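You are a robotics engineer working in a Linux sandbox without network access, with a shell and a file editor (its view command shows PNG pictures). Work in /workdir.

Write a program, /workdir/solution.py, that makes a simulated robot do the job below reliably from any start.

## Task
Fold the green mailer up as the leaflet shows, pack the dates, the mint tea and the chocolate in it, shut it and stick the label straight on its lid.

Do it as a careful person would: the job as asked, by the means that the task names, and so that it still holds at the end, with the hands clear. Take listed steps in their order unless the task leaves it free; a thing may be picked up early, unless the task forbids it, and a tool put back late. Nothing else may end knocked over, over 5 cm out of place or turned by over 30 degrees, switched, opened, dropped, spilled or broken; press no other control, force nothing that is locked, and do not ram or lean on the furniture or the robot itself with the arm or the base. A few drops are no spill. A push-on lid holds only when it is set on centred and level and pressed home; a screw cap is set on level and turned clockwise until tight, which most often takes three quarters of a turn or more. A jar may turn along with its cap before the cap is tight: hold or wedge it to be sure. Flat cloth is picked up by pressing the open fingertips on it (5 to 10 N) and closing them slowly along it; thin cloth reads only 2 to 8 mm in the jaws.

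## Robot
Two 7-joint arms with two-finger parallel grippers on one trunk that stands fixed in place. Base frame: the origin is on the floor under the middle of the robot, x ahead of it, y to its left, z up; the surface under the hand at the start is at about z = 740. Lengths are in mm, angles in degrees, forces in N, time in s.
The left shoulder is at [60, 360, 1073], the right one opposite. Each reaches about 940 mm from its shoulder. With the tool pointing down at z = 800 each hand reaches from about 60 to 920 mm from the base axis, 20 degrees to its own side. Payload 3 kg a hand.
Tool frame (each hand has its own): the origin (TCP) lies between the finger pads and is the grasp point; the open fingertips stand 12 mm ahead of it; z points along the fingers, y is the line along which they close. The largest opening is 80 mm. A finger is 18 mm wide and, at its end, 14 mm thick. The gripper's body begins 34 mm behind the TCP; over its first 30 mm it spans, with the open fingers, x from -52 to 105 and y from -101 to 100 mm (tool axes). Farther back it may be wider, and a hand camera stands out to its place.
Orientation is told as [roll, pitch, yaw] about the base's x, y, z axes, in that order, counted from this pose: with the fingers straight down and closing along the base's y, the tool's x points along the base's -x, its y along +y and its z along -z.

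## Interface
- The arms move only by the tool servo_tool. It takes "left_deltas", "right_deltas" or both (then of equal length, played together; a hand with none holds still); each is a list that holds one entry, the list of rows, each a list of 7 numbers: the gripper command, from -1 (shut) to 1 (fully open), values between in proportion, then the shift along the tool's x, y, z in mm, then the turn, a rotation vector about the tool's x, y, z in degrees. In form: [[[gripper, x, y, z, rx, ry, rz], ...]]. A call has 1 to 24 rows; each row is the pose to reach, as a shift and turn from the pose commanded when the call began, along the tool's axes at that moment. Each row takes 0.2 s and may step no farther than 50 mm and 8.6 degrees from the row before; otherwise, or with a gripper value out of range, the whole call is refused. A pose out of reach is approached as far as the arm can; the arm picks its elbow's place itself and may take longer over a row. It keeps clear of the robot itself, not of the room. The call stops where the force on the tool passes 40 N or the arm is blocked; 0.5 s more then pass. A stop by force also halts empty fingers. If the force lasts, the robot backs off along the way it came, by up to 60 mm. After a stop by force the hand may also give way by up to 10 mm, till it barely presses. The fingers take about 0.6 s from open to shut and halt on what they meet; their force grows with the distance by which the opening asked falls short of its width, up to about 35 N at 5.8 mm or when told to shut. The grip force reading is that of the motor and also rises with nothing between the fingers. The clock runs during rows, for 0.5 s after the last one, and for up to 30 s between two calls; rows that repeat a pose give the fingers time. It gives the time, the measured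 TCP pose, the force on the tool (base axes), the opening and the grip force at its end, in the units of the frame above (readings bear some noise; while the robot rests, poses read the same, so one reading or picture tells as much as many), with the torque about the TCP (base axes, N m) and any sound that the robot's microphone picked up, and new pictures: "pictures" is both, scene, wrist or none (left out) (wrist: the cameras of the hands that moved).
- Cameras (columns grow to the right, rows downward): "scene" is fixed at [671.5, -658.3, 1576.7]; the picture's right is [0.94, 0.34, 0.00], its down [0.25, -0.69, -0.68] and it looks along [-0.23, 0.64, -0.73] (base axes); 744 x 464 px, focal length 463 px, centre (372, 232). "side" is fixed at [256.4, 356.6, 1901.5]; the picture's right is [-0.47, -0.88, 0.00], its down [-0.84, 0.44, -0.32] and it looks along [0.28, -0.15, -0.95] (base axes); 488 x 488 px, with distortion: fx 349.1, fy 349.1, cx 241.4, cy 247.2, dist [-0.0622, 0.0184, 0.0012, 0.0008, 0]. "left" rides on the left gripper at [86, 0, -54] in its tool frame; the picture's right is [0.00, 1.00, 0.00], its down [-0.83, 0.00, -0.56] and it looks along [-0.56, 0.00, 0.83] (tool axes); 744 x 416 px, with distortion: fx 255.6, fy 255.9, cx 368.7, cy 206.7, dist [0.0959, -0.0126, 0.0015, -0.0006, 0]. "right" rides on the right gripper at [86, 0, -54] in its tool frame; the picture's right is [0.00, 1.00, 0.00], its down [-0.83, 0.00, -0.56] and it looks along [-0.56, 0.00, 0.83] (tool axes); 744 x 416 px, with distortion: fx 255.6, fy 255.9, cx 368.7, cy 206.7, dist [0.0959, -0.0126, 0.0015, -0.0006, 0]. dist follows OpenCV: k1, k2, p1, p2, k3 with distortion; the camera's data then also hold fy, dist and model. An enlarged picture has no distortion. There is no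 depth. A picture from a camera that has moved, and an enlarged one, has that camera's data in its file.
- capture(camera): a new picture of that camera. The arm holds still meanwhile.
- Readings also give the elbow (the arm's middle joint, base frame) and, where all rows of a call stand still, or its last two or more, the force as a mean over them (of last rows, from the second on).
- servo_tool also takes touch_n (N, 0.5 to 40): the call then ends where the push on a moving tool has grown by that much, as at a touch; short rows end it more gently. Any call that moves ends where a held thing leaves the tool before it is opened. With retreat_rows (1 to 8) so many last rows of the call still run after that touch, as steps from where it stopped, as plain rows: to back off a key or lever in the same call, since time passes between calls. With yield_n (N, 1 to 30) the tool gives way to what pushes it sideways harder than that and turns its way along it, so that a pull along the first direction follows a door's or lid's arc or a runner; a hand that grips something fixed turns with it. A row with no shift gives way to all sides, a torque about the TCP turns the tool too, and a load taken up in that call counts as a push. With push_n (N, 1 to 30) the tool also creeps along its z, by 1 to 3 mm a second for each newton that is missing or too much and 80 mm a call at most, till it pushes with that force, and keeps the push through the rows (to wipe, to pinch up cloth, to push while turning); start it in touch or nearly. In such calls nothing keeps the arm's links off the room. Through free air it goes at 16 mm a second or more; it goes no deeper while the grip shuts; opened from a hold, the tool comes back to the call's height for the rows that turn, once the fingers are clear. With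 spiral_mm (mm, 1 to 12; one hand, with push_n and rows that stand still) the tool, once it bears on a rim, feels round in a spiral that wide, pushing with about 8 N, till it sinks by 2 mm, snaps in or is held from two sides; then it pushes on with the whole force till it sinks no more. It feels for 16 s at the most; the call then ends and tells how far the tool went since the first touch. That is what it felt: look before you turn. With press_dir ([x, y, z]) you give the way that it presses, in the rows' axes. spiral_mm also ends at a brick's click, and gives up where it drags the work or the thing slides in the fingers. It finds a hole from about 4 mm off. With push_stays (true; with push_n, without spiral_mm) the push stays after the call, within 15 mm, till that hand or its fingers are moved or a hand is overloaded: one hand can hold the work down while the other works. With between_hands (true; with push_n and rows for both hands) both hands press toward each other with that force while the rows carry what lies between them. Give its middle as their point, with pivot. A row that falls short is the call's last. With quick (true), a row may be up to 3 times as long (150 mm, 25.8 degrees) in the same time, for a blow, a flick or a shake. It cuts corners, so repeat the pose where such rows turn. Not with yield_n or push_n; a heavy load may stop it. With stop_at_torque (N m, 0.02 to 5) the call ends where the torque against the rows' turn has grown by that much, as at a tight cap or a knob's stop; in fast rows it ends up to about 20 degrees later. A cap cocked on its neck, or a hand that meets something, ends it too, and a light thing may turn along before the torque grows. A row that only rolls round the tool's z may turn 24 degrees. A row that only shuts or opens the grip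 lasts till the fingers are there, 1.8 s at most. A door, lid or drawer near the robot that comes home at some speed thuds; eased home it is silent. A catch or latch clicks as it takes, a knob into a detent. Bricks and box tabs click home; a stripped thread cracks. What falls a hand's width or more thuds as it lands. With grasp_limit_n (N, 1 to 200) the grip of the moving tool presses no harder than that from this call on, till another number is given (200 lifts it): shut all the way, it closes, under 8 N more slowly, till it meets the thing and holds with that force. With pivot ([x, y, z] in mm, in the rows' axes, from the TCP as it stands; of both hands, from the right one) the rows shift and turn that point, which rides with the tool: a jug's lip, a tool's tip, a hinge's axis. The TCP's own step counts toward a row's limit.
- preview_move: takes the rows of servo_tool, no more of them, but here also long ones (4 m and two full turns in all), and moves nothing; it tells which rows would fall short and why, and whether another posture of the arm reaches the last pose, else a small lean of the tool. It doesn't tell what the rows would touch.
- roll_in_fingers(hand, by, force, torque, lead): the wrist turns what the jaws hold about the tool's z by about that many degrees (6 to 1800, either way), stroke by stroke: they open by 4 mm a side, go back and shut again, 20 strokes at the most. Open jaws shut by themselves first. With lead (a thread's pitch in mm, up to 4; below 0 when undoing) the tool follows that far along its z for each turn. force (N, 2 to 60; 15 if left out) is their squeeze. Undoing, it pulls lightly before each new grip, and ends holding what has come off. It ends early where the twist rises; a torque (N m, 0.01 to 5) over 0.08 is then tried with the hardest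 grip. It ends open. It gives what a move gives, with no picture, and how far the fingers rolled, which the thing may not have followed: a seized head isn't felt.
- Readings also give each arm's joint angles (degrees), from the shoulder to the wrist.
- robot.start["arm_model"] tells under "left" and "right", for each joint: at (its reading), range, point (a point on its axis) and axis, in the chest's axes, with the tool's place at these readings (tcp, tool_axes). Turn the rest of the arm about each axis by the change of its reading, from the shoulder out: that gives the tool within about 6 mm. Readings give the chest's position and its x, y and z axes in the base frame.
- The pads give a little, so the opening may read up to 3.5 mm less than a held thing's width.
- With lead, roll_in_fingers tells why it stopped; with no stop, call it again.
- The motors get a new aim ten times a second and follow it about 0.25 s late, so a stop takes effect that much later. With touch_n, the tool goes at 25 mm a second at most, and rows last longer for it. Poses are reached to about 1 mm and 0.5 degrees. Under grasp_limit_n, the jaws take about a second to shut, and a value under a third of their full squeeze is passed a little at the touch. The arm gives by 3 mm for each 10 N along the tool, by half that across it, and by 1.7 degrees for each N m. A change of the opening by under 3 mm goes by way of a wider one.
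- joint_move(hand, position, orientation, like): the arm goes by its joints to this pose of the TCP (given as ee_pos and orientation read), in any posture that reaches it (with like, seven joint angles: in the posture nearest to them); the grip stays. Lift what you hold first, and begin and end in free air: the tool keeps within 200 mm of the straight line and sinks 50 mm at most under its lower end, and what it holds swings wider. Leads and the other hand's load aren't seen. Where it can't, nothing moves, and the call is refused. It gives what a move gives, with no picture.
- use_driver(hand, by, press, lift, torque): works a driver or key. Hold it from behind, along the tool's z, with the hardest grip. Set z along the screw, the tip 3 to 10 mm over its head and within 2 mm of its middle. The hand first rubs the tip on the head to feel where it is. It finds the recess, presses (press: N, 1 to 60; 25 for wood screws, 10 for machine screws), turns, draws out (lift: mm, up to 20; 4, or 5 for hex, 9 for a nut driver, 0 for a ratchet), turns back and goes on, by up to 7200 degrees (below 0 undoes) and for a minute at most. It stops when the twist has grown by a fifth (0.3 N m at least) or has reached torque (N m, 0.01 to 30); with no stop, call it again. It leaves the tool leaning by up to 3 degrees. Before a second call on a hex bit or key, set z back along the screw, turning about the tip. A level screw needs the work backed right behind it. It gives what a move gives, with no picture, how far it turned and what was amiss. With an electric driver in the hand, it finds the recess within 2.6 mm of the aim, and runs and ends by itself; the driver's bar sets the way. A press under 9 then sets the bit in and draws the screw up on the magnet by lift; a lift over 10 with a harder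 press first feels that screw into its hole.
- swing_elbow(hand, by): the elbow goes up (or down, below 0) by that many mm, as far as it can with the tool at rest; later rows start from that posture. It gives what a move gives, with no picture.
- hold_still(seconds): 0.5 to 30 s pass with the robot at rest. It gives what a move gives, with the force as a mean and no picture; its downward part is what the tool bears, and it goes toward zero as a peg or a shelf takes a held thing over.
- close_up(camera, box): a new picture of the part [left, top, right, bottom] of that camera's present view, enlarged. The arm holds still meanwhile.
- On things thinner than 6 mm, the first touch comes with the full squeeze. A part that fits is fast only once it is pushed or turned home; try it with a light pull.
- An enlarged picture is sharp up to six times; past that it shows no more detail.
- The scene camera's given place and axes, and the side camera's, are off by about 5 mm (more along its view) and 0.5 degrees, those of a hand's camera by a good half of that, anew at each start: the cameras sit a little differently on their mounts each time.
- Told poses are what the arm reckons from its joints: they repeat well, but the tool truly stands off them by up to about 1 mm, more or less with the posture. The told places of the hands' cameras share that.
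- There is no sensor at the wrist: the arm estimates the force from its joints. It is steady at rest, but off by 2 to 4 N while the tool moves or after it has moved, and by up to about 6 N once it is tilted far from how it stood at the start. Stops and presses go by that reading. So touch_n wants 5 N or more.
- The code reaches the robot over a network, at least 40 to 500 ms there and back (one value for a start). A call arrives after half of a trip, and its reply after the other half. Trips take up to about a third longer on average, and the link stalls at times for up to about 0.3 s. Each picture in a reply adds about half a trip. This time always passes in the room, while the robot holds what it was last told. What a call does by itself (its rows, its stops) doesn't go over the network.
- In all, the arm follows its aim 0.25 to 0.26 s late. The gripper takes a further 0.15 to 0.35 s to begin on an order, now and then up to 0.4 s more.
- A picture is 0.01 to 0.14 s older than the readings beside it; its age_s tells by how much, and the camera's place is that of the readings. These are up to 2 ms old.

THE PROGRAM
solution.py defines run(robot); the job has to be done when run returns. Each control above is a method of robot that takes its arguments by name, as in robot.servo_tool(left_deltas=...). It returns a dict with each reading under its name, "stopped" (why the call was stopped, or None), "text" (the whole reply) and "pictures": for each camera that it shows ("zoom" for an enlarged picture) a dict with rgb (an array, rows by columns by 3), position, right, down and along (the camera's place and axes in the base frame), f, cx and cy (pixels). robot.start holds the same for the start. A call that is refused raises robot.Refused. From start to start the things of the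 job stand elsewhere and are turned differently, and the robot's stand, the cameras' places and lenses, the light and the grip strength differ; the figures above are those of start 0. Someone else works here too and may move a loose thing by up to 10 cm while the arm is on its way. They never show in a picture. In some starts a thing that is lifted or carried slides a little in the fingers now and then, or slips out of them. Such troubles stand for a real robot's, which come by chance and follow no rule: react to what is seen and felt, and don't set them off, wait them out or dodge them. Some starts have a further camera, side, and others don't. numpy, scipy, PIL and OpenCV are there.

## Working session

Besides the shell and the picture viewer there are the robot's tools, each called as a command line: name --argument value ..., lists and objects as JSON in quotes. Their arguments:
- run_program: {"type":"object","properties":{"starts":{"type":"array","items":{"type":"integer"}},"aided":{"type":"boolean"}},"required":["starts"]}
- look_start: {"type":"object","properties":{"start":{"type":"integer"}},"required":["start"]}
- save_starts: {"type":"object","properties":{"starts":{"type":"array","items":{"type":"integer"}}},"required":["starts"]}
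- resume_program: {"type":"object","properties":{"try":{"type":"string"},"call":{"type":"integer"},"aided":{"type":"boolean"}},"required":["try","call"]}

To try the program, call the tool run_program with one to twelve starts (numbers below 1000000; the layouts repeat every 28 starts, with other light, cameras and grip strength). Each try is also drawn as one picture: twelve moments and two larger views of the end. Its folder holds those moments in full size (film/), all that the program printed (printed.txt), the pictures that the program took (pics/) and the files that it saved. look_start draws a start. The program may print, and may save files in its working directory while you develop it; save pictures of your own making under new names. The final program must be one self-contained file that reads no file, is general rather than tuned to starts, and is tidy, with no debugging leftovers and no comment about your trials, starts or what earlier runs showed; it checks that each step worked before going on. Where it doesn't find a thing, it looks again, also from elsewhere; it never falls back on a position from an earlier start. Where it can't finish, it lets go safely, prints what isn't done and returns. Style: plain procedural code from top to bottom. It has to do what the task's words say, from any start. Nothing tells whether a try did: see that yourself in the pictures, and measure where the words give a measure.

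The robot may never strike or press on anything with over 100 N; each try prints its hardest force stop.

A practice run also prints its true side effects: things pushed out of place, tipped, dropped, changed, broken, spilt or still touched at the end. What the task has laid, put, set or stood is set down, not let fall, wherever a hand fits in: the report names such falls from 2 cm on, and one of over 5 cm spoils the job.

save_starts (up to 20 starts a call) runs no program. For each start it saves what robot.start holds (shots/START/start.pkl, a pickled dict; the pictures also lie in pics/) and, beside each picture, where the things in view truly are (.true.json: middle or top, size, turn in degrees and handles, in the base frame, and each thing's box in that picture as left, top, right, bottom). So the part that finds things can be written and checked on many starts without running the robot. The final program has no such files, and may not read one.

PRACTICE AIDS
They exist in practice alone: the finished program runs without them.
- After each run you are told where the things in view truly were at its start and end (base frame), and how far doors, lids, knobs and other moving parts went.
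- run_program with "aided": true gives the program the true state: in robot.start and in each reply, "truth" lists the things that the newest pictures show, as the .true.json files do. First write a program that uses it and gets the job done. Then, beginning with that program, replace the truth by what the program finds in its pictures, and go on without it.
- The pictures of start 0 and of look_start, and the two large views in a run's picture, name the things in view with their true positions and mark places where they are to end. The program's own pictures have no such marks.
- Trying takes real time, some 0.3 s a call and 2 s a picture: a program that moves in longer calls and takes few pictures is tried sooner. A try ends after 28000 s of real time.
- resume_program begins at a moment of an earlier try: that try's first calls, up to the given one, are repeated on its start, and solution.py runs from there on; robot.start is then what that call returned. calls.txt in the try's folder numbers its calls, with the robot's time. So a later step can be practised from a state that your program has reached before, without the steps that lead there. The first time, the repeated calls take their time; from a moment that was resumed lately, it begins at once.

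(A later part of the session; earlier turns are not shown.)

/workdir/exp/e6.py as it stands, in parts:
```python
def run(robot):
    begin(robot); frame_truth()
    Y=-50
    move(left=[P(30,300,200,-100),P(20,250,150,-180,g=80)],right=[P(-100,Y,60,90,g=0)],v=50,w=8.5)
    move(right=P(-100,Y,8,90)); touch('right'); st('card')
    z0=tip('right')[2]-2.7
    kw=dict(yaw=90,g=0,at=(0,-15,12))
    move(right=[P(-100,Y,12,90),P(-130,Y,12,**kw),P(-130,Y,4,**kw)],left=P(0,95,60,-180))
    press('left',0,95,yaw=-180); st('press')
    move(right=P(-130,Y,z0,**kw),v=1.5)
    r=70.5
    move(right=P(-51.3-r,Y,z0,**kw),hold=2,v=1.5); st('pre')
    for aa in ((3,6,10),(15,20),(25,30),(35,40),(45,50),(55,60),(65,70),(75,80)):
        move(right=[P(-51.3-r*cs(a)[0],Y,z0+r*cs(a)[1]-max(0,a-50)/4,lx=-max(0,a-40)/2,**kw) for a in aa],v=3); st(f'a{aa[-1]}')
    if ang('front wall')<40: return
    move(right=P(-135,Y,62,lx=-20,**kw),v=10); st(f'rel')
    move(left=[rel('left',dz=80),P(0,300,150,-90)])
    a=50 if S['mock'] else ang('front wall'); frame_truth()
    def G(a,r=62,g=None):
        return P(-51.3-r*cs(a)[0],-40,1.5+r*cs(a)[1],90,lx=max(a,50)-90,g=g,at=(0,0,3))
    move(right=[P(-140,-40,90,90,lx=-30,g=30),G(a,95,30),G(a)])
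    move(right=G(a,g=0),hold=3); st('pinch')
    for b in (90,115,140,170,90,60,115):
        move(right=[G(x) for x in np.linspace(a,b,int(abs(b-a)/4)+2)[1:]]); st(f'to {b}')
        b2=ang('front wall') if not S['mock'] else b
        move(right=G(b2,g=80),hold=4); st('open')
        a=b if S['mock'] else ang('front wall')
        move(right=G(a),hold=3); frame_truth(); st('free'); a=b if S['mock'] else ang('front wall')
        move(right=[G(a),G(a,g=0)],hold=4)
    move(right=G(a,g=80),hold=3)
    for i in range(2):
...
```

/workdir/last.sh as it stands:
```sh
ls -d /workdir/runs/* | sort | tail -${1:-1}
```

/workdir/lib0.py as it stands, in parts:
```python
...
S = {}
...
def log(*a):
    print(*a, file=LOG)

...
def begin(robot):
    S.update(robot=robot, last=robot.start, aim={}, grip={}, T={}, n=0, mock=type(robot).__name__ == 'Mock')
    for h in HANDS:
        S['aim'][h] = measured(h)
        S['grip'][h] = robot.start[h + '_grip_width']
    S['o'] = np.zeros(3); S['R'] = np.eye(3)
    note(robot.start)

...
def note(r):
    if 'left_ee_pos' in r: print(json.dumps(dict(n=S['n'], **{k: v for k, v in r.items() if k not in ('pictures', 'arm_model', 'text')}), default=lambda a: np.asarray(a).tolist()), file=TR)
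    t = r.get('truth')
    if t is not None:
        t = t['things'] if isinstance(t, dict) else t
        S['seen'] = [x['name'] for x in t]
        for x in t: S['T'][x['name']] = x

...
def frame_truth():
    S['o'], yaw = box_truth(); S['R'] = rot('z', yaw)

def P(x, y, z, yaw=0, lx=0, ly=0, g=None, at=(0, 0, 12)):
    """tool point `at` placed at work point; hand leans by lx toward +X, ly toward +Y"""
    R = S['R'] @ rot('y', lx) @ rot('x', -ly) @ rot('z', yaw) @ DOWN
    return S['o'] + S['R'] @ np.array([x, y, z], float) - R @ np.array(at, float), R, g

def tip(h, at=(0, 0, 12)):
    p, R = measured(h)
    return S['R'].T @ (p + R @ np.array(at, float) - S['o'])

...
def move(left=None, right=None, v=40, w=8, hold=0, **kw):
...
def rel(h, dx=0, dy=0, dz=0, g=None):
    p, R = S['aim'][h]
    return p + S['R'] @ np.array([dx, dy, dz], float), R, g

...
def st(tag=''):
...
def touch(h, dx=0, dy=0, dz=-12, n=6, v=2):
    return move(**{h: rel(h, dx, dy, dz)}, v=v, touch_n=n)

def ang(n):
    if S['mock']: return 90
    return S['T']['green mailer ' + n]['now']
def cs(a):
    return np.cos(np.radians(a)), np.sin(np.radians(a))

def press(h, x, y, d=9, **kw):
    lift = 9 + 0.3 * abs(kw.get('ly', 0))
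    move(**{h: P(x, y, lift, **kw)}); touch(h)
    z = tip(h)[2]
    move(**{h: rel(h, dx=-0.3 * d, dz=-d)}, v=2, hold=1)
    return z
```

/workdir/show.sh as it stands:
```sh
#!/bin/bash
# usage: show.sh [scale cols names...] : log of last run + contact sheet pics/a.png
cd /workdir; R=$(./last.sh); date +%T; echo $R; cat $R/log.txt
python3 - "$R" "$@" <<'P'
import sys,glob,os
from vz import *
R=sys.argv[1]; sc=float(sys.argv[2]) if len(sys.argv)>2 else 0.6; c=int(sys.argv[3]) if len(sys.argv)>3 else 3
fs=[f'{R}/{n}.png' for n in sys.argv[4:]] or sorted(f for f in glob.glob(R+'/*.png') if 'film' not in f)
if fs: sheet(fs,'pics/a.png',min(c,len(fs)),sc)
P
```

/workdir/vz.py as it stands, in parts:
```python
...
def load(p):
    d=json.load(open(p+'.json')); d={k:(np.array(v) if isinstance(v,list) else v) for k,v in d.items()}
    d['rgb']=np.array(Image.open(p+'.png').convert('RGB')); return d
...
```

View /workdir/pics/leaf.png

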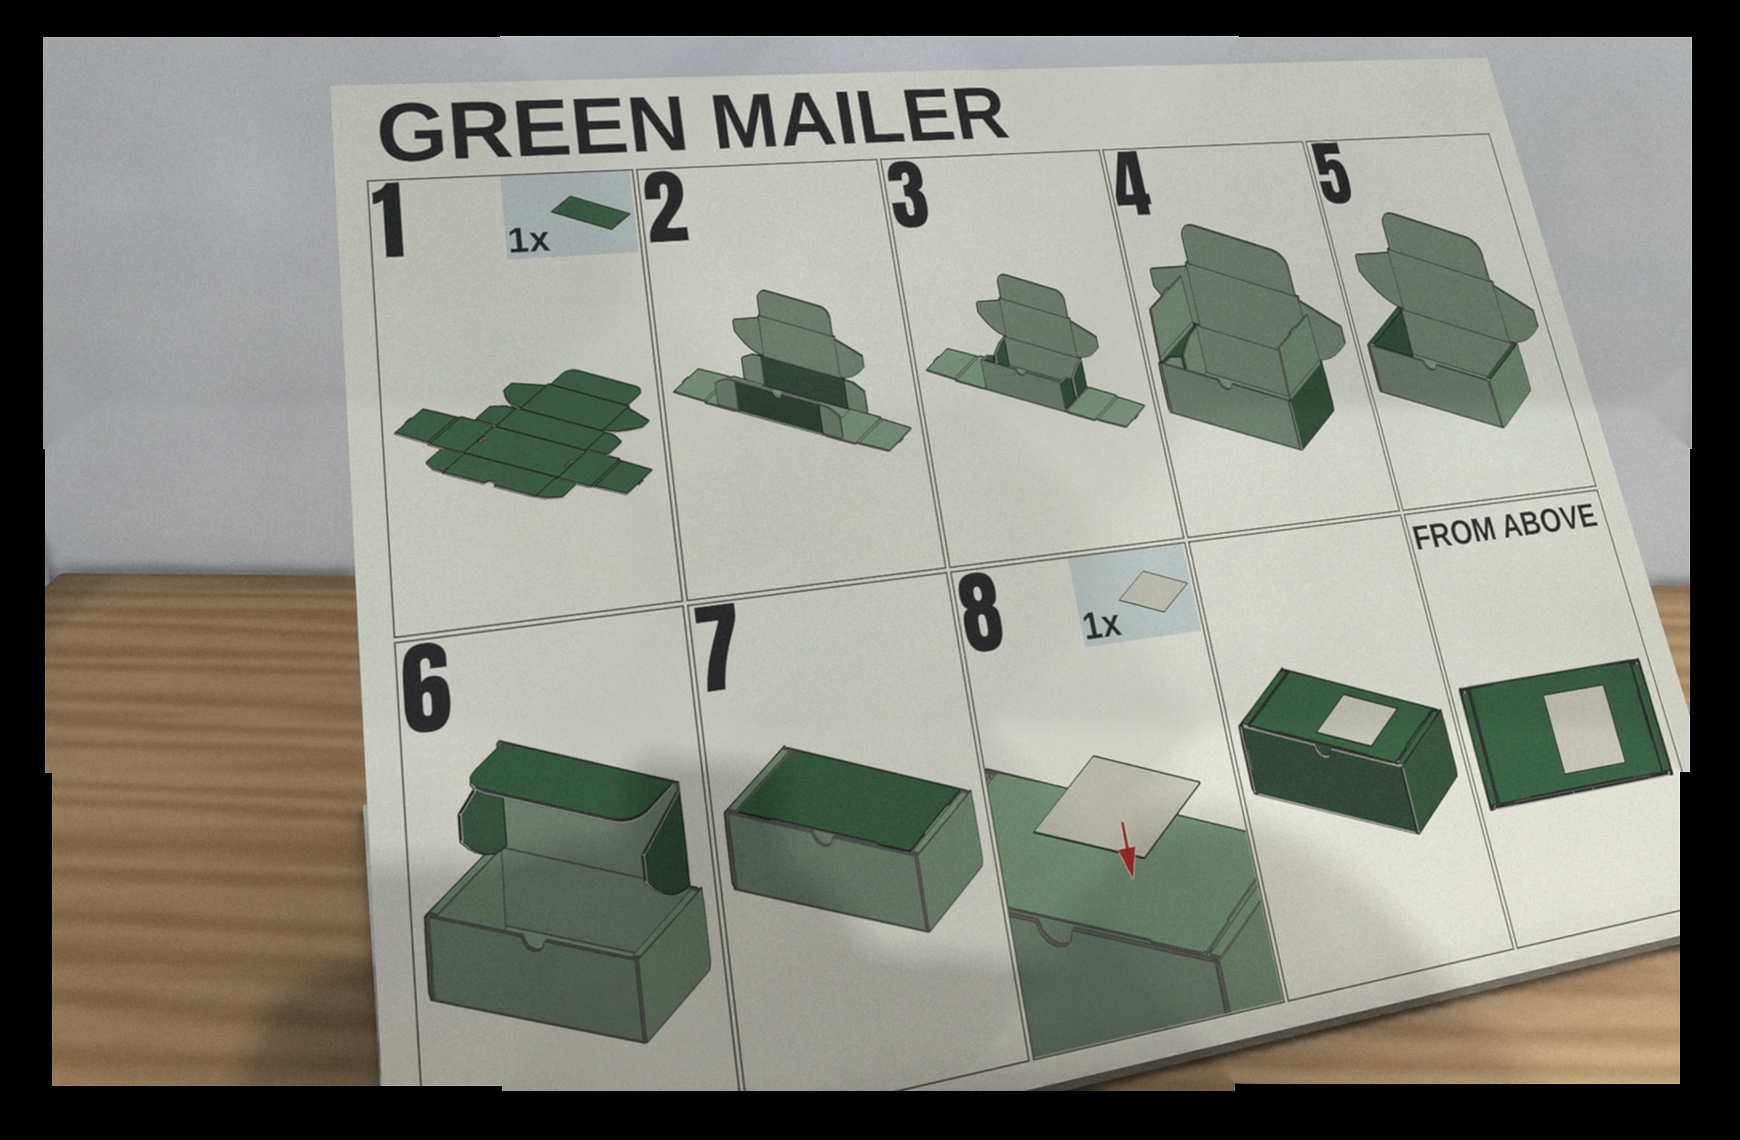

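View /workdir/pics/blank.png

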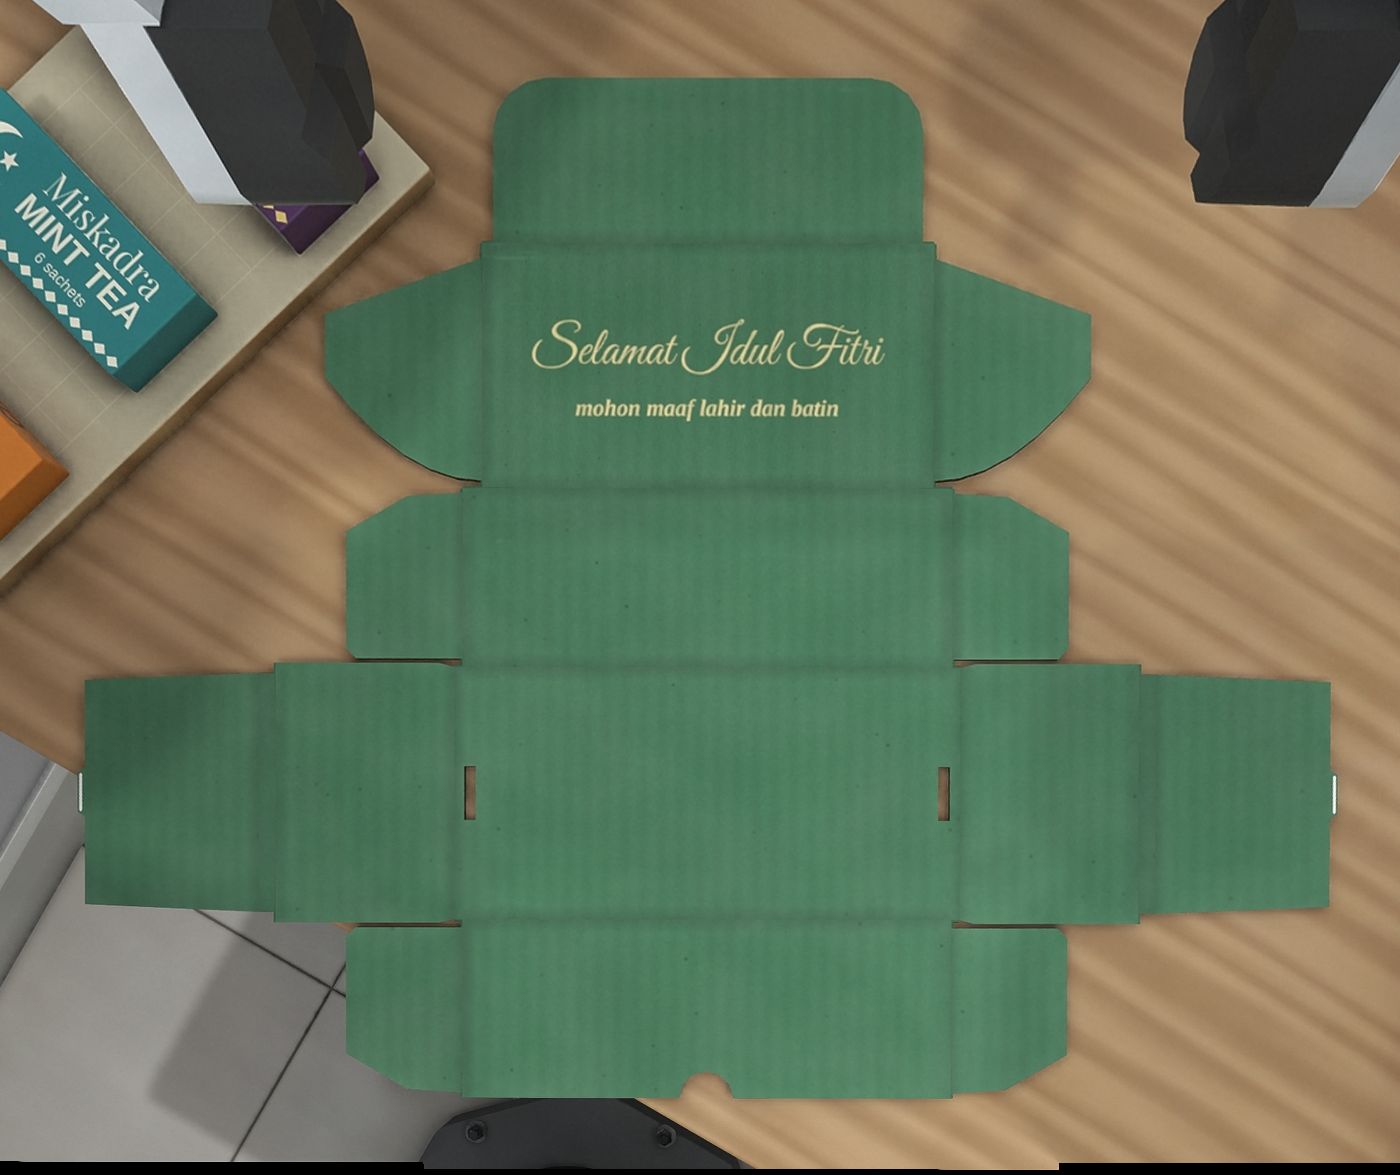

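```bash
cd /workdir && python3 - <<'E'
s=open('exp/e6.py').read()
s=s.replace("lx=max(a,50)-90","lx=min(max(a,50),130)-90").replace("(90,115,140,170,90,60,115)","(90,115,130,90,60,115,115)")
open('exp/e6.py','w').write(s)
E
cat lib0.py exp/e6.py > solution.py; python3 mock.py 4; python3 -c "
import json,glob
for i in range(28):
    T={}
    for f in glob.glob(f'shots/{i}/pics/*.true.json'):
        for t in json.load(open(f))['things']: T[t['name']]=t
    m=T['green mailer']; print(i,m['centre'][:2],m['yaw'],end=' | ')
"
```

```text
5 line [155]  arms(20.2, 'body', 'l7', 4)
6 line [156, 144]  arms(26.7, 'body', 'body', 1)
7 line [156, 144, 134]  arms(26.7, 'body', 'body', 0)
8 line [156, 146]  arms(26.5, 'body', 'body', 4)
9 line [157]  arms(26.4, 'body', 'body', 2)
10 line [159]  arms(25.5, 'body', 'body', 6)
11 line [161]  arms(24.6, 'plug', 'body', 5)
12 line [161]  arms(23.5, 'plug', 'body', 4)
13 line [161]  arms(23.0, 'plug', 'body', 5)
14 line [161]  arms(22.4, 'plug', 'body', 5)
15 line [161]  arms(22.4, 'plug', 'body', 0)
16 line [161]  arms(21.9, 'plug', 'body', 3)
17 line [161]  arms(21.5, 'plug', 'body', 2)
18 line [161]  arms(22.1, 'plug', 'body', 0)
19 line [163]  arms(23.6, 'plug', 'body', 0)
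calls 51 time 100
0 [644.0, 0.0] 94.0 | 1 [430.0, 51.0] -73.0 | 2 [564.0, 95.0] -60.0 | 3 [530.0, 12.0] -78.0 | 4 [580.0, -25.0] -110.0 | 5 [445.0, 16.0] -88.0 | 6 [390.0, 9.0] -77.0 | 7 [523.0, -4.0] -116.0 | 8 [606.0, 13.0] 64.0 | 9 [439.0, -92.0] -70.0 | 10 [595.0, 55.0] -72.0 | 11 [529.0, 5.0] -56.0 | 12 [566.0, -14.0] -96.0 | 13 [556.0, 11.0] -118.0 | 14 [539.0, -32.0] -76.0 | 15 [561.0, 6.0] -66.0 | 16 [602.0, -81.0] -118.0 | 17 [548.0, 129.0] -78.0 | 18 [475.0, 122.0] -63.0 | 19 [559.0, 16.0] -66.0 | 20 [592.0, 91.0] -119.0 | 21 [571.0, 132.0] 127.0 | 22 [608.0, -91.0] -107.0 | 23 [551.0, -90.0] -124.0 | 24 [406.0, -34.0] -116.0 | 25 [501.0, -42.0] -93.0 | 26 [502.0, 25.0] -66.0 | 27 [525.0, -3.0] -74.0 | 
```

run_program --starts '[4]' --aided true

```text
start 4: the program ran to its end; ended at 31 s after 18 calls; force stops 0; side effects: parcel is still touched; parcel left side is still touched; picture: runs/014_start4/film.png
truly, at the start (base frame, mm): green mailer middle [580.0, -25.0, 741.0], turned -110.0 degrees; dates middle [539.0, 414.0, 757.0], turned 74.0 degrees; green mailer inside top [584.0, -26.0, 743.0], turned -110.0 degrees; mint tea middle [621.0, 391.0, 757.0], turned 74.0 degrees; chocolate middle [702.0, 367.0, 757.0], turned 74.0 degrees; label middle [573.0, -372.0, 815.0], turned -103.0 degrees; green mailer right back ear middle [619.0, -170.0, 741.0], turned to 0.0 degrees (shut 90.0, open 0.0); green mailer right lid wing middle [702.0, -196.0, 741.0], turned to 0.0 degrees (shut 90.0, open 0.0); green mailer back wall middle [663.0, -55.0, 741.0], turned to -0.0 degrees (shut 90.0, open 0.0); green mailer right outer wall middle [532.0, -156.0, 741.0], turned to -0.0 degrees (shut 90.0, open 0.0); green mailer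 lid middle [744.0, -85.0, 741.0], turned to -0.0 degrees (shut 90.0, open 0.0); green mailer right wall top middle [518.0, -193.0, 741.0], turned to 0.0 degrees (shut 90.0, open 0.0); green mailer right inner wall middle [505.0, -230.0, 741.0], turned to 0.0 degrees (shut 90.0, open 0.0); green mailer tuck flap middle [822.0, -114.0, 741.0], turned to -0.0 degrees (shut 90.0, open 0.0); green mailer right front ear middle [457.0, -110.0, 741.0], turned to -0.0 degrees (shut 90.0, open 0.0); beige work board middle [621.0, 391.0, 744.0], turned 74.0 degrees
truly, at the end (base frame, mm): green mailer middle [581.0, -25.0, 741.0], turned -110.0 degrees; dates middle [539.0, 414.0, 757.0], turned 74.0 degrees; green mailer inside top [585.0, -26.0, 743.0], turned -110.0 degrees; mint tea middle [621.0, 391.0, 757.0], turned 74.0 degrees; chocolate middle [702.0, 367.0, 757.0], turned 74.0 degrees; label middle [573.0, -372.0, 815.0], turned -103.0 degrees; green mailer left outer wall middle [629.0, 107.0, 741.0], turned to -0.0 degrees (shut 90.0, open 0.0); green mailer front wall middle [498.0, 5.0, 742.0], turned to 1.3 degrees (shut 90.0, open 0.0); green mailer left wall top middle [643.0, 144.0, 741.0], turned to 0.1 degrees (shut 90.0, open 0.0); green mailer left front ear middle [542.0, 120.0, 742.0], turned to 0.0 degrees (shut 90.0, open 0.0); green mailer left back ear middle [704.0, 61.0, 741.0], turned to 0.0 degrees (shut 90.0, open 0.0); green mailer right front ear middle [457.0, -110.0, 742.0], turned to 0.0 degrees (shut 90.0, open 0.0); green mailer left inner wall middle [656.0, 180.0, 742.0], turned to -0.0 degrees (shut 90.0, open 0.0); green mailer back wall middle [664.0, -55.0, 741.0], turned to 0.0 degrees (shut 90.0, open 0.0); green mailer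 right outer wall middle [533.0, -156.0, 741.0], turned to 0.0 degrees (shut 90.0, open 0.0); green mailer right wall top middle [519.0, -194.0, 742.0], turned to -0.0 degrees (shut 90.0, open 0.0)
truly, parts that move: green mailer right back ear turns from 90 (shut) to 0 (open) degrees: 0 at the start, 0 to 0 on the way, 0 at the end; green mailer right lid wing turns from 90 (shut) to 0 (open) degrees: 0 at the start, 0 to 0 on the way, 0 at the end; green mailer back wall turns from 90 (shut) to 0 (open) degrees: -0 at the start, -0 to -0 on the way, 0 at the end; green mailer right outer wall turns from 90 (shut) to 0 (open) degrees: -0 at the start, -0 to -0 on the way, 0 at the end; green mailer lid turns from 90 (shut) to 0 (open) degrees: -0 at the start, -0 to -0 on the way, -0 at the end; green mailer right wall top turns from 90 (shut) to 0 (open) degrees: 0 at the start, 0 to 0 on the way, -0 at the end; green mailer right inner wall turns from 90 (shut) to 0 (open) degrees: 0 at the start, 0 to 0 on the way, -0 at the end; green mailer tuck flap turns from 90 (shut) to 0 (open) degrees: -0 at the start, -0 to -0 on the way, -0 at the end
```

```bash
cd /workdir && ./show.sh
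```

```text
11:36:45
/workdir/runs/014_start4
[4] card t=9 L[20.2,249.5,150.0] F[-2,0,0] g80 R[-100.1,-50.2,3.6] F[-2,2,-2] g0 box[0,0,2] y-110 t0 
[8] press t=16 L[-0.2,94.6,3.1] F[-3,1,17] g80 R[-145.4,-50.3,3.9] F[0,3,-3] g0 box[0,0,1] y-110 t0 
[10] pre t=19 L[-0.2,94.5,3.1] F[-2,0,17] g80 R[-137.7,-50.2,0.7] F[-4,3,-3] g0 box[1,0,1] y-110 t0 
[11] a10 t=21 L[-0.0,94.5,3.1] F[-2,1,17] g80 R[-136.3,-50.4,12.5] F[-2,2,-3] g0 box[1,0,1] y-110 t0 FW=1
[12] a20 t=22 L[-0.0,94.5,3.1] F[-2,1,17] g80 R[-132.6,-50.6,24.6] F[-2,2,-2] g0 box[1,0,1] y-110 t0 FW=1
[13] a30 t=24 L[-0.0,94.5,3.1] F[-2,1,17] g80 R[-127.4,-50.5,36.1] F[-1,0,-2] g0 box[1,0,1] y-110 t0 FW=1
[14] a40 t=26 L[-0.0,94.5,3.1] F[-2,1,17] g80 R[-120.9,-50.7,46.2] F[-2,0,-2] g0 box[1,0,1] y-110 t0 FW=1
[15] a50 t=27 L[-0.0,94.5,3.1] F[-2,0,17] g80 R[-112.3,-49.8,53.5] F[-2,1,-3] g0 box[1,0,1] y-110 t0 FW=1
[16] a60 t=29 L[0.1,94.5,3.1] F[-2,1,17] g80 R[-101.3,-50.3,56.9] F[-2,1,-3] g0 box[1,0,1] y-110 t0 FW=1
[17] a70 t=30 L[0.1,94.4,3.1] F[-1,0,16] g80 R[-90.1,-51.0,57.8] F[-2,1,-2] g0 box[1,0,1] y-110 t0 FW=1
[18] a80 t=31 L[0.1,94.4,3.1] F[-2,1,17] g80 R[-77.6,-50.7,57.3] F[-3,0,-2] g0 box[1,0,1] y-110 t0 FW=1
```

```bash
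cd /workdir && python3 - <<'E'
s=open('exp/e6.py').read()
s=s.replace("press('left',0,95,yaw=-180)","press('left',0,95,d=12,yaw=-180)")
s=s.replace("""    r=70.5
    move(right=P(-51.3-r,Y,z0,**kw),hold=2,v=1.5); st('pre')
""","""    st('down')
    move(right=P(-115,Y,z0,**kw),v=1.5,touch_n=6); st('edge')
    r=-51.3-tip('right',kw['at'])[0]-2.5
    move(right=P(-51.3-r,Y,z0,**kw),v=1.5); st('pre')
""")
s=s.replace("((3,6,10),(15,20),(25,30),(35,40),(45,50),(55,60),(65,70),(75,80))","((3,6,10),(15,20),(25,30,35,40),(45,50,55,60),(65,70,75,80))")
open('exp/e6.py','w').write(s)
E
cat lib0.py exp/e6.py > solution.py
```

```text
(no output)
```

run_program --starts '[4]' --aided true

```text
start 4: the program ran to its end; ended at 30 s after 16 calls; force stops 0; side effects: parcel is still touched; parcel left side is still touched; picture: runs/015_start4/film.png
truly, at the start (base frame, mm): green mailer middle [580.0, -25.0, 741.0], turned -110.0 degrees; dates middle [539.0, 414.0, 757.0], turned 74.0 degrees; green mailer inside top [584.0, -26.0, 743.0], turned -110.0 degrees; mint tea middle [621.0, 391.0, 757.0], turned 74.0 degrees; chocolate middle [702.0, 367.0, 757.0], turned 74.0 degrees; label middle [573.0, -372.0, 815.0], turned -103.0 degrees; green mailer right back ear middle [619.0, -170.0, 741.0], turned to 0.0 degrees (shut 90.0, open 0.0); green mailer right lid wing middle [702.0, -196.0, 741.0], turned to 0.0 degrees (shut 90.0, open 0.0); green mailer back wall middle [663.0, -55.0, 741.0], turned to -0.0 degrees (shut 90.0, open 0.0); green mailer right outer wall middle [532.0, -156.0, 741.0], turned to -0.0 degrees (shut 90.0, open 0.0); green mailer lid middle [744.0, -85.0, 741.0], turned to -0.0 degrees (shut 90.0, open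 0.0); green mailer right wall top middle [518.0, -193.0, 741.0], turned to 0.0 degrees (shut 90.0, open 0.0); green mailer right inner wall middle [505.0, -230.0, 741.0], turned to 0.0 degrees (shut 90.0, open 0.0); green mailer tuck flap middle [822.0, -114.0, 741.0], turned to -0.0 degrees (shut 90.0, open 0.0); green mailer right front ear middle [457.0, -110.0, 741.0], turned to -0.0 degrees (shut 90.0, open 0.0); beige work board middle [621.0, 391.0, 744.0], turned 74.0 degrees
truly, at the end (base frame, mm): green mailer middle [583.0, -25.0, 741.0], turned -110.0 degrees; dates middle [539.0, 414.0, 757.0], turned 74.0 degrees; green mailer inside top [587.0, -26.0, 743.0], turned -110.0 degrees; mint tea middle [621.0, 391.0, 757.0], turned 74.0 degrees; chocolate middle [702.0, 367.0, 757.0], turned 74.0 degrees; label middle [573.0, -372.0, 815.0], turned -103.0 degrees; green mailer left outer wall middle [631.0, 107.0, 741.0], turned to -0.0 degrees (shut 90.0, open 0.0); green mailer front wall middle [501.0, 5.0, 742.0], turned to 0.1 degrees (shut 90.0, open 0.0); green mailer left wall top middle [645.0, 144.0, 742.0], turned to 0.1 degrees (shut 90.0, open 0.0); green mailer left front ear middle [544.0, 120.0, 742.0], turned to 0.0 degrees (shut 90.0, open 0.0); green mailer left back ear middle [707.0, 61.0, 742.0], turned to 0.0 degrees (shut 90.0, open 0.0); green mailer right front ear middle [460.0, -111.0, 742.0], turned to 0.0 degrees (shut 90.0, open 0.0); green mailer left inner wall middle [658.0, 181.0, 742.0], turned to -0.0 degrees (shut 90.0, open 0.0); green mailer back wall middle [666.0, -55.0, 741.0], turned to -0.0 degrees (shut 90.0, open 0.0); green mailer right outer wall middle [536.0, -157.0, 742.0], turned to 0.0 degrees (shut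 90.0, open 0.0); green mailer right wall top middle [522.0, -194.0, 742.0], turned to -0.0 degrees (shut 90.0, open 0.0)
truly, parts that move: green mailer right back ear turns from 90 (shut) to 0 (open) degrees: 0 at the start, 0 to 0 on the way, 0 at the end; green mailer right lid wing turns from 90 (shut) to 0 (open) degrees: 0 at the start, 0 to 0 on the way, 0 at the end; green mailer back wall turns from 90 (shut) to 0 (open) degrees: -0 at the start, -0 to -0 on the way, -0 at the end; green mailer right outer wall turns from 90 (shut) to 0 (open) degrees: -0 at the start, -0 to -0 on the way, 0 at the end; green mailer lid turns from 90 (shut) to 0 (open) degrees: -0 at the start, -0 to -0 on the way, -0 at the end; green mailer right wall top turns from 90 (shut) to 0 (open) degrees: 0 at the start, 0 to 0 on the way, -0 at the end; green mailer right inner wall turns from 90 (shut) to 0 (open) degrees: 0 at the start, 0 to 0 on the way, -0 at the end; green mailer tuck flap turns from 90 (shut) to 0 (open) degrees: -0 at the start, -0 to -0 on the way, -0 at the end
```

```bash
cd /workdir && ./show.sh
```

```text
11:38:23
/workdir/runs/015_start4
[4] card t=9 L[20.2,249.5,150.0] F[-2,0,0] g80 R[-100.1,-50.2,3.6] F[-2,2,-2] g0 box[0,0,2] y-110 t0 
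[8] press t=16 L[-0.2,94.6,3.1] F[-3,0,23] g80 R[-145.5,-50.3,3.9] F[-1,3,-3] g0 box[0,0,1] y-110 t0 
[9] down t=17 L[-0.1,94.5,3.1] F[-4,0,23] g80 R[-145.6,-50.5,0.5] F[-1,3,-3] g0 box[0,0,1] y-110 t0 
[10] edge t=19 L[-0.2,94.5,3.4] F[0,-1,1] g80 R[-137.4,-50.2,1.1] F[-1,1,-2] g0 box[1,0,1] y-110 t0 
[11] pre t=20 L[-0.1,94.6,3.4] F[-1,0,2] g80 R[-134.5,-50.2,0.6] F[-2,1,-3] g0 box[3,1,1] y-110 t0 
[12] a10 t=22 L[-0.0,94.6,3.3] F[-1,0,2] g80 R[-133.4,-50.5,12.1] F[-1,1,-2] g0 box[3,1,1] y-110 t0 
[13] a20 t=23 L[0.1,94.6,3.3] F[-1,0,2] g80 R[-130.9,-50.1,23.8] F[-2,0,-1] g0 box[3,1,1] y-110 t0 
[14] a40 t=26 L[0.1,94.6,3.3] F[-1,0,3] g80 R[-118.2,-49.8,44.6] F[-1,-1,-2] g0 box[3,1,1] y-110 t0 
[15] a60 t=28 L[0.1,94.6,3.3] F[-1,0,2] g80 R[-100.0,-50.3,55.0] F[-2,0,-4] g0 box[3,1,1] y-110 t0 
[16] a80 t=30 L[0.1,94.6,3.3] F[-1,0,2] g80 R[-76.8,-50.2,55.3] F[-3,1,-3] g0 box[3,1,1] y-110 t0 
```

```bash
cd /workdir && python3 - <<'E'
s=open('lib0.py').read()
s=s[:s.index('def press(')]+'''def press(h, x, y, f=22, **kw):
    lift = 9 + 0.3 * abs(kw.get('ly', 0))
    move(**{h: P(x, y, lift, **kw)}); touch(h)
    z = tip(h)[2]
    move(**{h: rel(h)}, hold=5, push_n=f, push_stays=True)
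    return z
'''
open('lib0.py','w').write(s)
s=open('exp/e6.py').read()
s=s.replace("press('left',0,95,d=12,yaw=-180)","press('left',0,95,yaw=-180)")
open('exp/e6.py','w').write(s)
E
cat lib0.py exp/e6.py > solution.py
```

```text
(no output)
```

run_program --starts '[4]' --aided true

```text
start 4: the program ran to its end; ended at 29 s after 16 calls; force stops 0; side effects: parcel is still touched; parcel left side is still touched; picture: runs/016_start4/film.png
truly, at the start (base frame, mm): green mailer middle [580.0, -25.0, 741.0], turned -110.0 degrees; dates middle [539.0, 414.0, 757.0], turned 74.0 degrees; green mailer inside top [584.0, -26.0, 743.0], turned -110.0 degrees; mint tea middle [621.0, 391.0, 757.0], turned 74.0 degrees; chocolate middle [702.0, 367.0, 757.0], turned 74.0 degrees; label middle [573.0, -372.0, 815.0], turned -103.0 degrees; green mailer right back ear middle [619.0, -170.0, 741.0], turned to 0.0 degrees (shut 90.0, open 0.0); green mailer right lid wing middle [702.0, -196.0, 741.0], turned to 0.0 degrees (shut 90.0, open 0.0); green mailer back wall middle [663.0, -55.0, 741.0], turned to -0.0 degrees (shut 90.0, open 0.0); green mailer right outer wall middle [532.0, -156.0, 741.0], turned to -0.0 degrees (shut 90.0, open 0.0); green mailer lid middle [744.0, -85.0, 741.0], turned to -0.0 degrees (shut 90.0, open 0.0); green mailer right wall top middle [518.0, -193.0, 741.0], turned to 0.0 degrees (shut 90.0, open 0.0); green mailer right inner wall middle [505.0, -230.0, 741.0], turned to 0.0 degrees (shut 90.0, open 0.0); green mailer tuck flap middle [822.0, -114.0, 741.0], turned to -0.0 degrees (shut 90.0, open 0.0); green mailer right front ear middle [457.0, -110.0, 741.0], turned to -0.0 degrees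 (shut 90.0, open 0.0); beige work board middle [621.0, 391.0, 744.0], turned 74.0 degrees
truly, at the end (base frame, mm): green mailer middle [581.0, -25.0, 741.0], turned -110.0 degrees; dates middle [539.0, 414.0, 757.0], turned 74.0 degrees; green mailer inside top [585.0, -27.0, 743.0], turned -110.0 degrees; mint tea middle [621.0, 391.0, 757.0], turned 74.0 degrees; chocolate middle [702.0, 367.0, 757.0], turned 74.0 degrees; label middle [573.0, -372.0, 815.0], turned -103.0 degrees; green mailer left outer wall middle [630.0, 106.0, 741.0], turned to -0.0 degrees (shut 90.0, open 0.0); green mailer front wall middle [499.0, 5.0, 742.0], turned to 0.0 degrees (shut 90.0, open 0.0); green mailer left wall top middle [644.0, 143.0, 741.0], turned to 0.2 degrees (shut 90.0, open 0.0); green mailer left front ear middle [543.0, 120.0, 742.0], turned to 0.0 degrees (shut 90.0, open 0.0); green mailer left back ear middle [705.0, 60.0, 741.0], turned to 0.0 degrees (shut 90.0, open 0.0); green mailer right front ear middle [458.0, -110.0, 742.0], turned to 0.0 degrees (shut 90.0, open 0.0); green mailer left inner wall middle [657.0, 180.0, 742.0], turned to -0.0 degrees (shut 90.0, open 0.0); green mailer back wall middle [664.0, -56.0, 741.0], turned to 0.0 degrees (shut 90.0, open 0.0); green mailer right outer wall middle [533.0, -157.0, 741.0], turned to -0.0 degrees (shut 90.0, open 0.0); green mailer right wall top middle [519.0, -194.0, 742.0], turned to -0.0 degrees (shut 90.0, open 0.0)
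truly, parts that move: green mailer right back ear turns from 90 (shut) to 0 (open) degrees: 0 at the start, 0 to 0 on the way, 0 at the end; green mailer right lid wing turns from 90 (shut) to 0 (open) degrees: 0 at the start, 0 to 0 on the way, 0 at the end; green mailer back wall turns from 90 (shut) to 0 (open) degrees: -0 at the start, -0 to -0 on the way, 0 at the end; green mailer right outer wall turns from 90 (shut) to 0 (open) degrees: -0 at the start, -0 to -0 on the way, -0 at the end; green mailer lid turns from 90 (shut) to 0 (open) degrees: -0 at the start, -0 to -0 on the way, -0 at the end; green mailer right wall top turns from 90 (shut) to 0 (open) degrees: 0 at the start, 0 to 0 on the way, -0 at the end; green mailer right inner wall turns from 90 (shut) to 0 (open) degrees: 0 at the start, 0 to 0 on the way, -0 at the end; green mailer tuck flap turns from 90 (shut) to 0 (open) degrees: -0 at the start, -0 to -0 on the way, -0 at the end
```

```bash
cd /workdir && ./show.sh
```

```text
11:39:55
/workdir/runs/016_start4
[4] card t=8 L[20.4,249.5,150.0] F[-1,0,0] g80 R[-100.3,-49.3,3.5] F[-3,1,0] g0 box[0,0,2] y-110 t0 
[8] press t=15 L[0.6,94.5,3.1] F[-9,0,22] g80 R[-145.4,-50.6,3.9] F[-2,2,-3] g0 box[1,0,1] y-110 t0 
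[9] down t=16 L[0.6,94.5,3.1] F[-9,0,22] g80 R[-145.5,-50.6,1.2] F[-2,2,-2] g0 box[1,0,1] y-110 t0 
[10] edge t=18 L[0.7,94.5,3.1] F[-8,0,22] g80 R[-141.1,-50.5,0.5] F[-2,2,-1] g0 box[1,0,1] y-110 t0 
[11] pre t=19 L[0.8,94.4,3.1] F[-8,0,21] g80 R[-138.7,-50.3,1.4] F[-2,1,-2] g0 box[1,0,1] y-110 t0 
[12] a10 t=20 L[0.9,94.5,3.1] F[-8,0,21] g80 R[-137.0,-50.5,13.8] F[-1,1,-3] g0 box[1,0,1] y-110 t0 
[13] a20 t=22 L[0.9,94.5,3.1] F[-8,1,21] g80 R[-134.4,-50.2,26.3] F[-2,2,-2] g0 box[1,0,1] y-110 t0 
[14] a40 t=25 L[1.0,94.4,3.1] F[-8,1,21] g80 R[-121.6,-49.8,48.1] F[-1,-1,-3] g0 box[1,0,1] y-110 t0 
[15] a60 t=27 L[1.1,94.5,3.1] F[-7,2,23] g80 R[-101.8,-50.7,58.5] F[-2,1,-3] g0 box[1,0,1] y-110 t0 
[16] a80 t=29 L[1.1,94.4,3.1] F[-7,1,21] g80 R[-78.4,-50.0,59.4] F[-1,0,-2] g0 box[1,0,1] y-110 t0 
```

```bash
cd /workdir && cat > exp/e7.py <<'E'
def run(robot):
    begin(robot); frame_truth()
    Y=-60
    move(left=[P(30,300,200,-100),P(20,250,150,-180,g=80)],right=[P(-100,Y,60,90,g=80)],v=50,w=8.5)
    def F(x,z,g,o,lx=-3): return P(x,Y,z,90,lx=lx,g=g,at=(0,o/2,12))
    move(right=F(-132,8,80,80),left=P(0,95,60,-180))
    press('left',0,95,f=18,yaw=-180); st('press')
    touch('right'); st('table')
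    move(right=rel('right',g=0),hold=8,grasp_limit_n=5); st('edge')
    o=S['last']['right_grip_width'] if not S['mock'] else 66
    e=tip('right',(0,o/2,12)); log(e,o,S['last']['right_grasp_force'])
    for aa in ((3,6,10),(15,20),(25,30,35,40),(45,50,55,60),(65,70,75,80),(85,90)):
        s=move(right=[F(e[0]+73-73*cs(a)[0],e[2]+73*cs(a)[1]-max(0,a-50)/4,0,o) for a in aa],v=4); st(f'a{aa[-1]} {s} {S["last"]["right_grasp_force"]}')
    if ang('front wall')<40: return
    move(right=F(-110,62,80,80),v=10,grasp_limit_n=200); st(f'rel')
    move(left=[rel('left',dz=80),P(0,300,150,-90)],right=rel('right',dz=30))
    a=50 if S['mock'] else ang('front wall'); frame_truth()
    def G(a,r=62,g=None):
        return P(-51.3-r*cs(a)[0],-40,1.5+r*cs(a)[1],90,lx=min(max(a,50),130)-90,g=g,at=(0,0,3))
    move(right=[G(a,95,30),G(a)])
    move(right=G(a,g=0),hold=3); st('pinch')
    for b in (90,115,130,90,60,115,115):
        move(right=[G(x) for x in np.linspace(a,b,int(abs(b-a)/4)+2)[1:]]); st(f'to {b}')
        b2=ang('front wall') if not S['mock'] else b
        move(right=G((b2+a)/2 if abs(b2-a)<30 else b2-15*np.sign(b-a),g=80),hold=4); st('open')
        a=b if S['mock'] else ang('front wall')
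        move(right=G(a),hold=1); frame_truth(); st('free'); a=b if S['mock'] else ang('front wall')
        move(right=[G(a),G(a,g=0)],hold=4)
    move(right=G(a,g=80),hold=3)
    for i in range(2):
        if not S['mock']: S['last']=robot.hold_still(seconds=15); note(S['last']); st('creep')
E
cat lib0.py exp/e7.py > solution.py; python3 mock.py 4 | grep -v arms
```

```text
calls 47 time 94
```

run_program --starts '[4]' --aided true

```text
start 4: the program ran to its end; ended at 32 s after 14 calls; force stops 0; side effects: parcel is still touched; parcel left side is still touched; picture: runs/017_start4/film.png
truly, at the start (base frame, mm): green mailer middle [580.0, -25.0, 741.0], turned -110.0 degrees; dates middle [539.0, 414.0, 757.0], turned 74.0 degrees; green mailer inside top [584.0, -26.0, 743.0], turned -110.0 degrees; mint tea middle [621.0, 391.0, 757.0], turned 74.0 degrees; chocolate middle [702.0, 367.0, 757.0], turned 74.0 degrees; label middle [573.0, -372.0, 815.0], turned -103.0 degrees; green mailer right back ear middle [619.0, -170.0, 741.0], turned to 0.0 degrees (shut 90.0, open 0.0); green mailer right lid wing middle [702.0, -196.0, 741.0], turned to 0.0 degrees (shut 90.0, open 0.0); green mailer back wall middle [663.0, -55.0, 741.0], turned to -0.0 degrees (shut 90.0, open 0.0); green mailer right outer wall middle [532.0, -156.0, 741.0], turned to -0.0 degrees (shut 90.0, open 0.0); green mailer lid middle [744.0, -85.0, 741.0], turned to -0.0 degrees (shut 90.0, open 0.0); green mailer right wall top middle [518.0, -193.0, 741.0], turned to 0.0 degrees (shut 90.0, open 0.0); green mailer right inner wall middle [505.0, -230.0, 741.0], turned to 0.0 degrees (shut 90.0, open 0.0); green mailer tuck flap middle [822.0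, -114.0, 741.0], turned to -0.0 degrees (shut 90.0, open 0.0); green mailer right front ear middle [457.0, -110.0, 741.0], turned to -0.0 degrees (shut 90.0, open 0.0); beige work board middle [621.0, 391.0, 744.0], turned 74.0 degrees
truly, at the end (base frame, mm): green mailer middle [581.0, -25.0, 741.0], turned -110.0 degrees; dates middle [539.0, 414.0, 757.0], turned 74.0 degrees; green mailer inside top [585.0, -26.0, 743.0], turned -110.0 degrees; mint tea middle [621.0, 391.0, 757.0], turned 74.0 degrees; chocolate middle [702.0, 367.0, 757.0], turned 74.0 degrees; label middle [573.0, -372.0, 815.0], turned -103.0 degrees; green mailer left outer wall middle [630.0, 106.0, 741.0], turned to -0.0 degrees (shut 90.0, open 0.0); green mailer left wall top middle [643.0, 144.0, 741.0], turned to 0.1 degrees (shut 90.0, open 0.0); green mailer left front ear middle [542.0, 120.0, 742.0], turned to 0.0 degrees (shut 90.0, open 0.0); green mailer left back ear middle [705.0, 60.0, 741.0], turned to 0.0 degrees (shut 90.0, open 0.0); green mailer right outer wall middle [532.0, -156.0, 741.0], turned to 0.0 degrees (shut 90.0, open 0.0); green mailer front wall middle [499.0, 5.0, 741.0], turned to 0.0 degrees (shut 90.0, open 0.0); green mailer right front ear middle [457.0, -110.0, 742.0], turned to 0.0 degrees (shut 90.0, open 0.0); green mailer left inner wall middle [657.0, 180.0, 742.0], turned to -0.0 degrees (shut 90.0, open 0.0); green mailer back wall middle [664.0, -56.0, 741.0], turned to 0.0 degrees (shut 90.0, open 0.0); green mailer right wall top middle [518.0, -194.0, 742.0], turned to -0.0 degrees (shut 90.0, open 0.0)
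truly, parts that move: green mailer right back ear turns from 90 (shut) to 0 (open) degrees: 0 at the start, 0 to 0 on the way, 0 at the end; green mailer right lid wing turns from 90 (shut) to 0 (open) degrees: 0 at the start, 0 to 0 on the way, 0 at the end; green mailer back wall turns from 90 (shut) to 0 (open) degrees: -0 at the start, -0 to -0 on the way, 0 at the end; green mailer right outer wall turns from 90 (shut) to 0 (open) degrees: -0 at the start, -0 to -0 on the way, 0 at the end; green mailer lid turns from 90 (shut) to 0 (open) degrees: -0 at the start, -0 to -0 on the way, -0 at the end; green mailer right wall top turns from 90 (shut) to 0 (open) degrees: 0 at the start, 0 to 0 on the way, -0 at the end; green mailer right inner wall turns from 90 (shut) to 0 (open) degrees: 0 at the start, 0 to 0 on the way, 0 at the end; green mailer tuck flap turns from 90 (shut) to 0 (open) degrees: -0 at the start, -0 to -0 on the way, -0 at the end
```

```bash
cd /workdir && ./show.sh
```

```text
11:42:35
/workdir/runs/017_start4
[6] press t=12 L[1.0,94.5,3.2] F[-4,1,16] g80 R[-92.7,-59.9,10.6] F[-1,1,-3] g80 box[1,0,1] y-110 t0 
[7] table t=14 L[1.1,94.6,3.2] F[-5,1,18] g80 R[-91.6,-59.9,1.3] F[-2,2,-1] g80 box[1,0,1] y-110 t0 
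[8] edge t=22 L[1.1,94.6,3.2] F[-4,1,17] g80 R[-94.6,-59.9,1.8] F[-8,3,1] g72 box[1,0,1] y-110 t0 
[-130.40064405  -60.08984321    0.18617298] 71.7 2.8
[9] a10 None 0.0 t=23 L[1.0,94.5,3.0] F[-4,1,17] g80 R[-93.8,-60.4,14.3] F[-4,0,-1] g56 box[1,0,1] y-110 t0 
[10] a20 None 0.0 t=25 L[1.0,94.5,3.0] F[-4,1,17] g80 R[-90.5,-60.3,27.2] F[-1,-1,-2] g35 box[1,0,1] y-110 t0 
[11] a40 None 6.9 t=27 L[1.0,94.5,3.0] F[-4,1,16] g80 R[-78.2,-60.6,48.4] F[-2,-1,-2] g0 box[1,0,1] y-110 t0 
[12] a60 None 6.6 t=29 L[1.0,94.5,3.0] F[-5,1,16] g80 R[-58.2,-59.6,62.3] F[-2,1,-3] g0 box[1,0,1] y-110 t0 
[13] a80 None 7.1 t=31 L[1.1,94.6,3.0] F[-6,1,19] g80 R[-34.7,-59.9,65.9] F[-6,1,-2] g0 box[1,0,1] y-110 t0 
[14] a90 None 6.5 t=32 L[1.1,94.6,3.0] F[-6,1,19] g80 R[-22.0,-59.8,64.5] F[-4,0,-2] g0 box[1,0,1] y-110 t0 
```

```bash
cd /workdir && python3 - <<'E'
s=open('exp/e7.py').read()
a=s.index("    touch('right'); st('table')"); b=s.index("    if ang('front wall')<40")
s=s[:a]+'''    touch('right'); st('table')
    zt=tip('right',(0,40,12))[2]
    for lim in (5,8,200):
        move(right=F(-130,5,80,80),hold=3,grasp_limit_n=lim)
        move(right=F(-128,zt+0.6,80,80),v=2); z=zt+0.6
        for i in range(3):
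            d=zt+0.6-tip('right',(0,40,12))[2]; log('dz',round(d,2))
            if abs(d)<0.3: break
            z+=d; move(right=rel('right',dz=d))
        g=0 if lim<100 else 80
        if lim<100: move(right=rel('right',g=0),hold=2)
        else: move(right=rel('right',dx=10),v=2)
        st('edge')
        o=S['last']['right_grip_width'] if not S['mock'] else 66
        e=tip('right',(0,o/2,12)); log(e,o,S['last']['right_grasp_force'])
        x=-128+(80-o)/2 if lim<100 else -118
        for aa in ((3,6,10),(15,20),(25,30,35,40),(45,50,55,60),(65,70,75,80),(85,90)):
            s=move(right=[F(x+73-73*cs(a)[0],z+73*cs(a)[1]-a/8,g,o) for a in aa],v=4); st(f'a{aa[-1]} {s} {S["last"]["right_grasp_force"]}')
            if ang('front wall')<aa[-1]/2: break
        else: break
        move(right=F(-140,40,80,80))
'''+s[b:]
open('exp/e7.py','w').write(s)
s=open('lib0.py').read()
s=s.replace("return S['T']['green mailer ' + n]['now']","""if 'green mailer ' + n not in S['seen']:
        for cam in ('right', 'left', 'scene'):
            r = S['robot'].capture(camera=cam); S['n'] += 1; note(r)
            if 'green mailer ' + n in S['seen']: break
    return S['T']['green mailer ' + n]['now']""")
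open('lib0.py','w').write(s)
E
cat lib0.py exp/e7.py > solution.py; python3 mock.py 4 | grep -v arms
```

```text
calls 49 time 95
```

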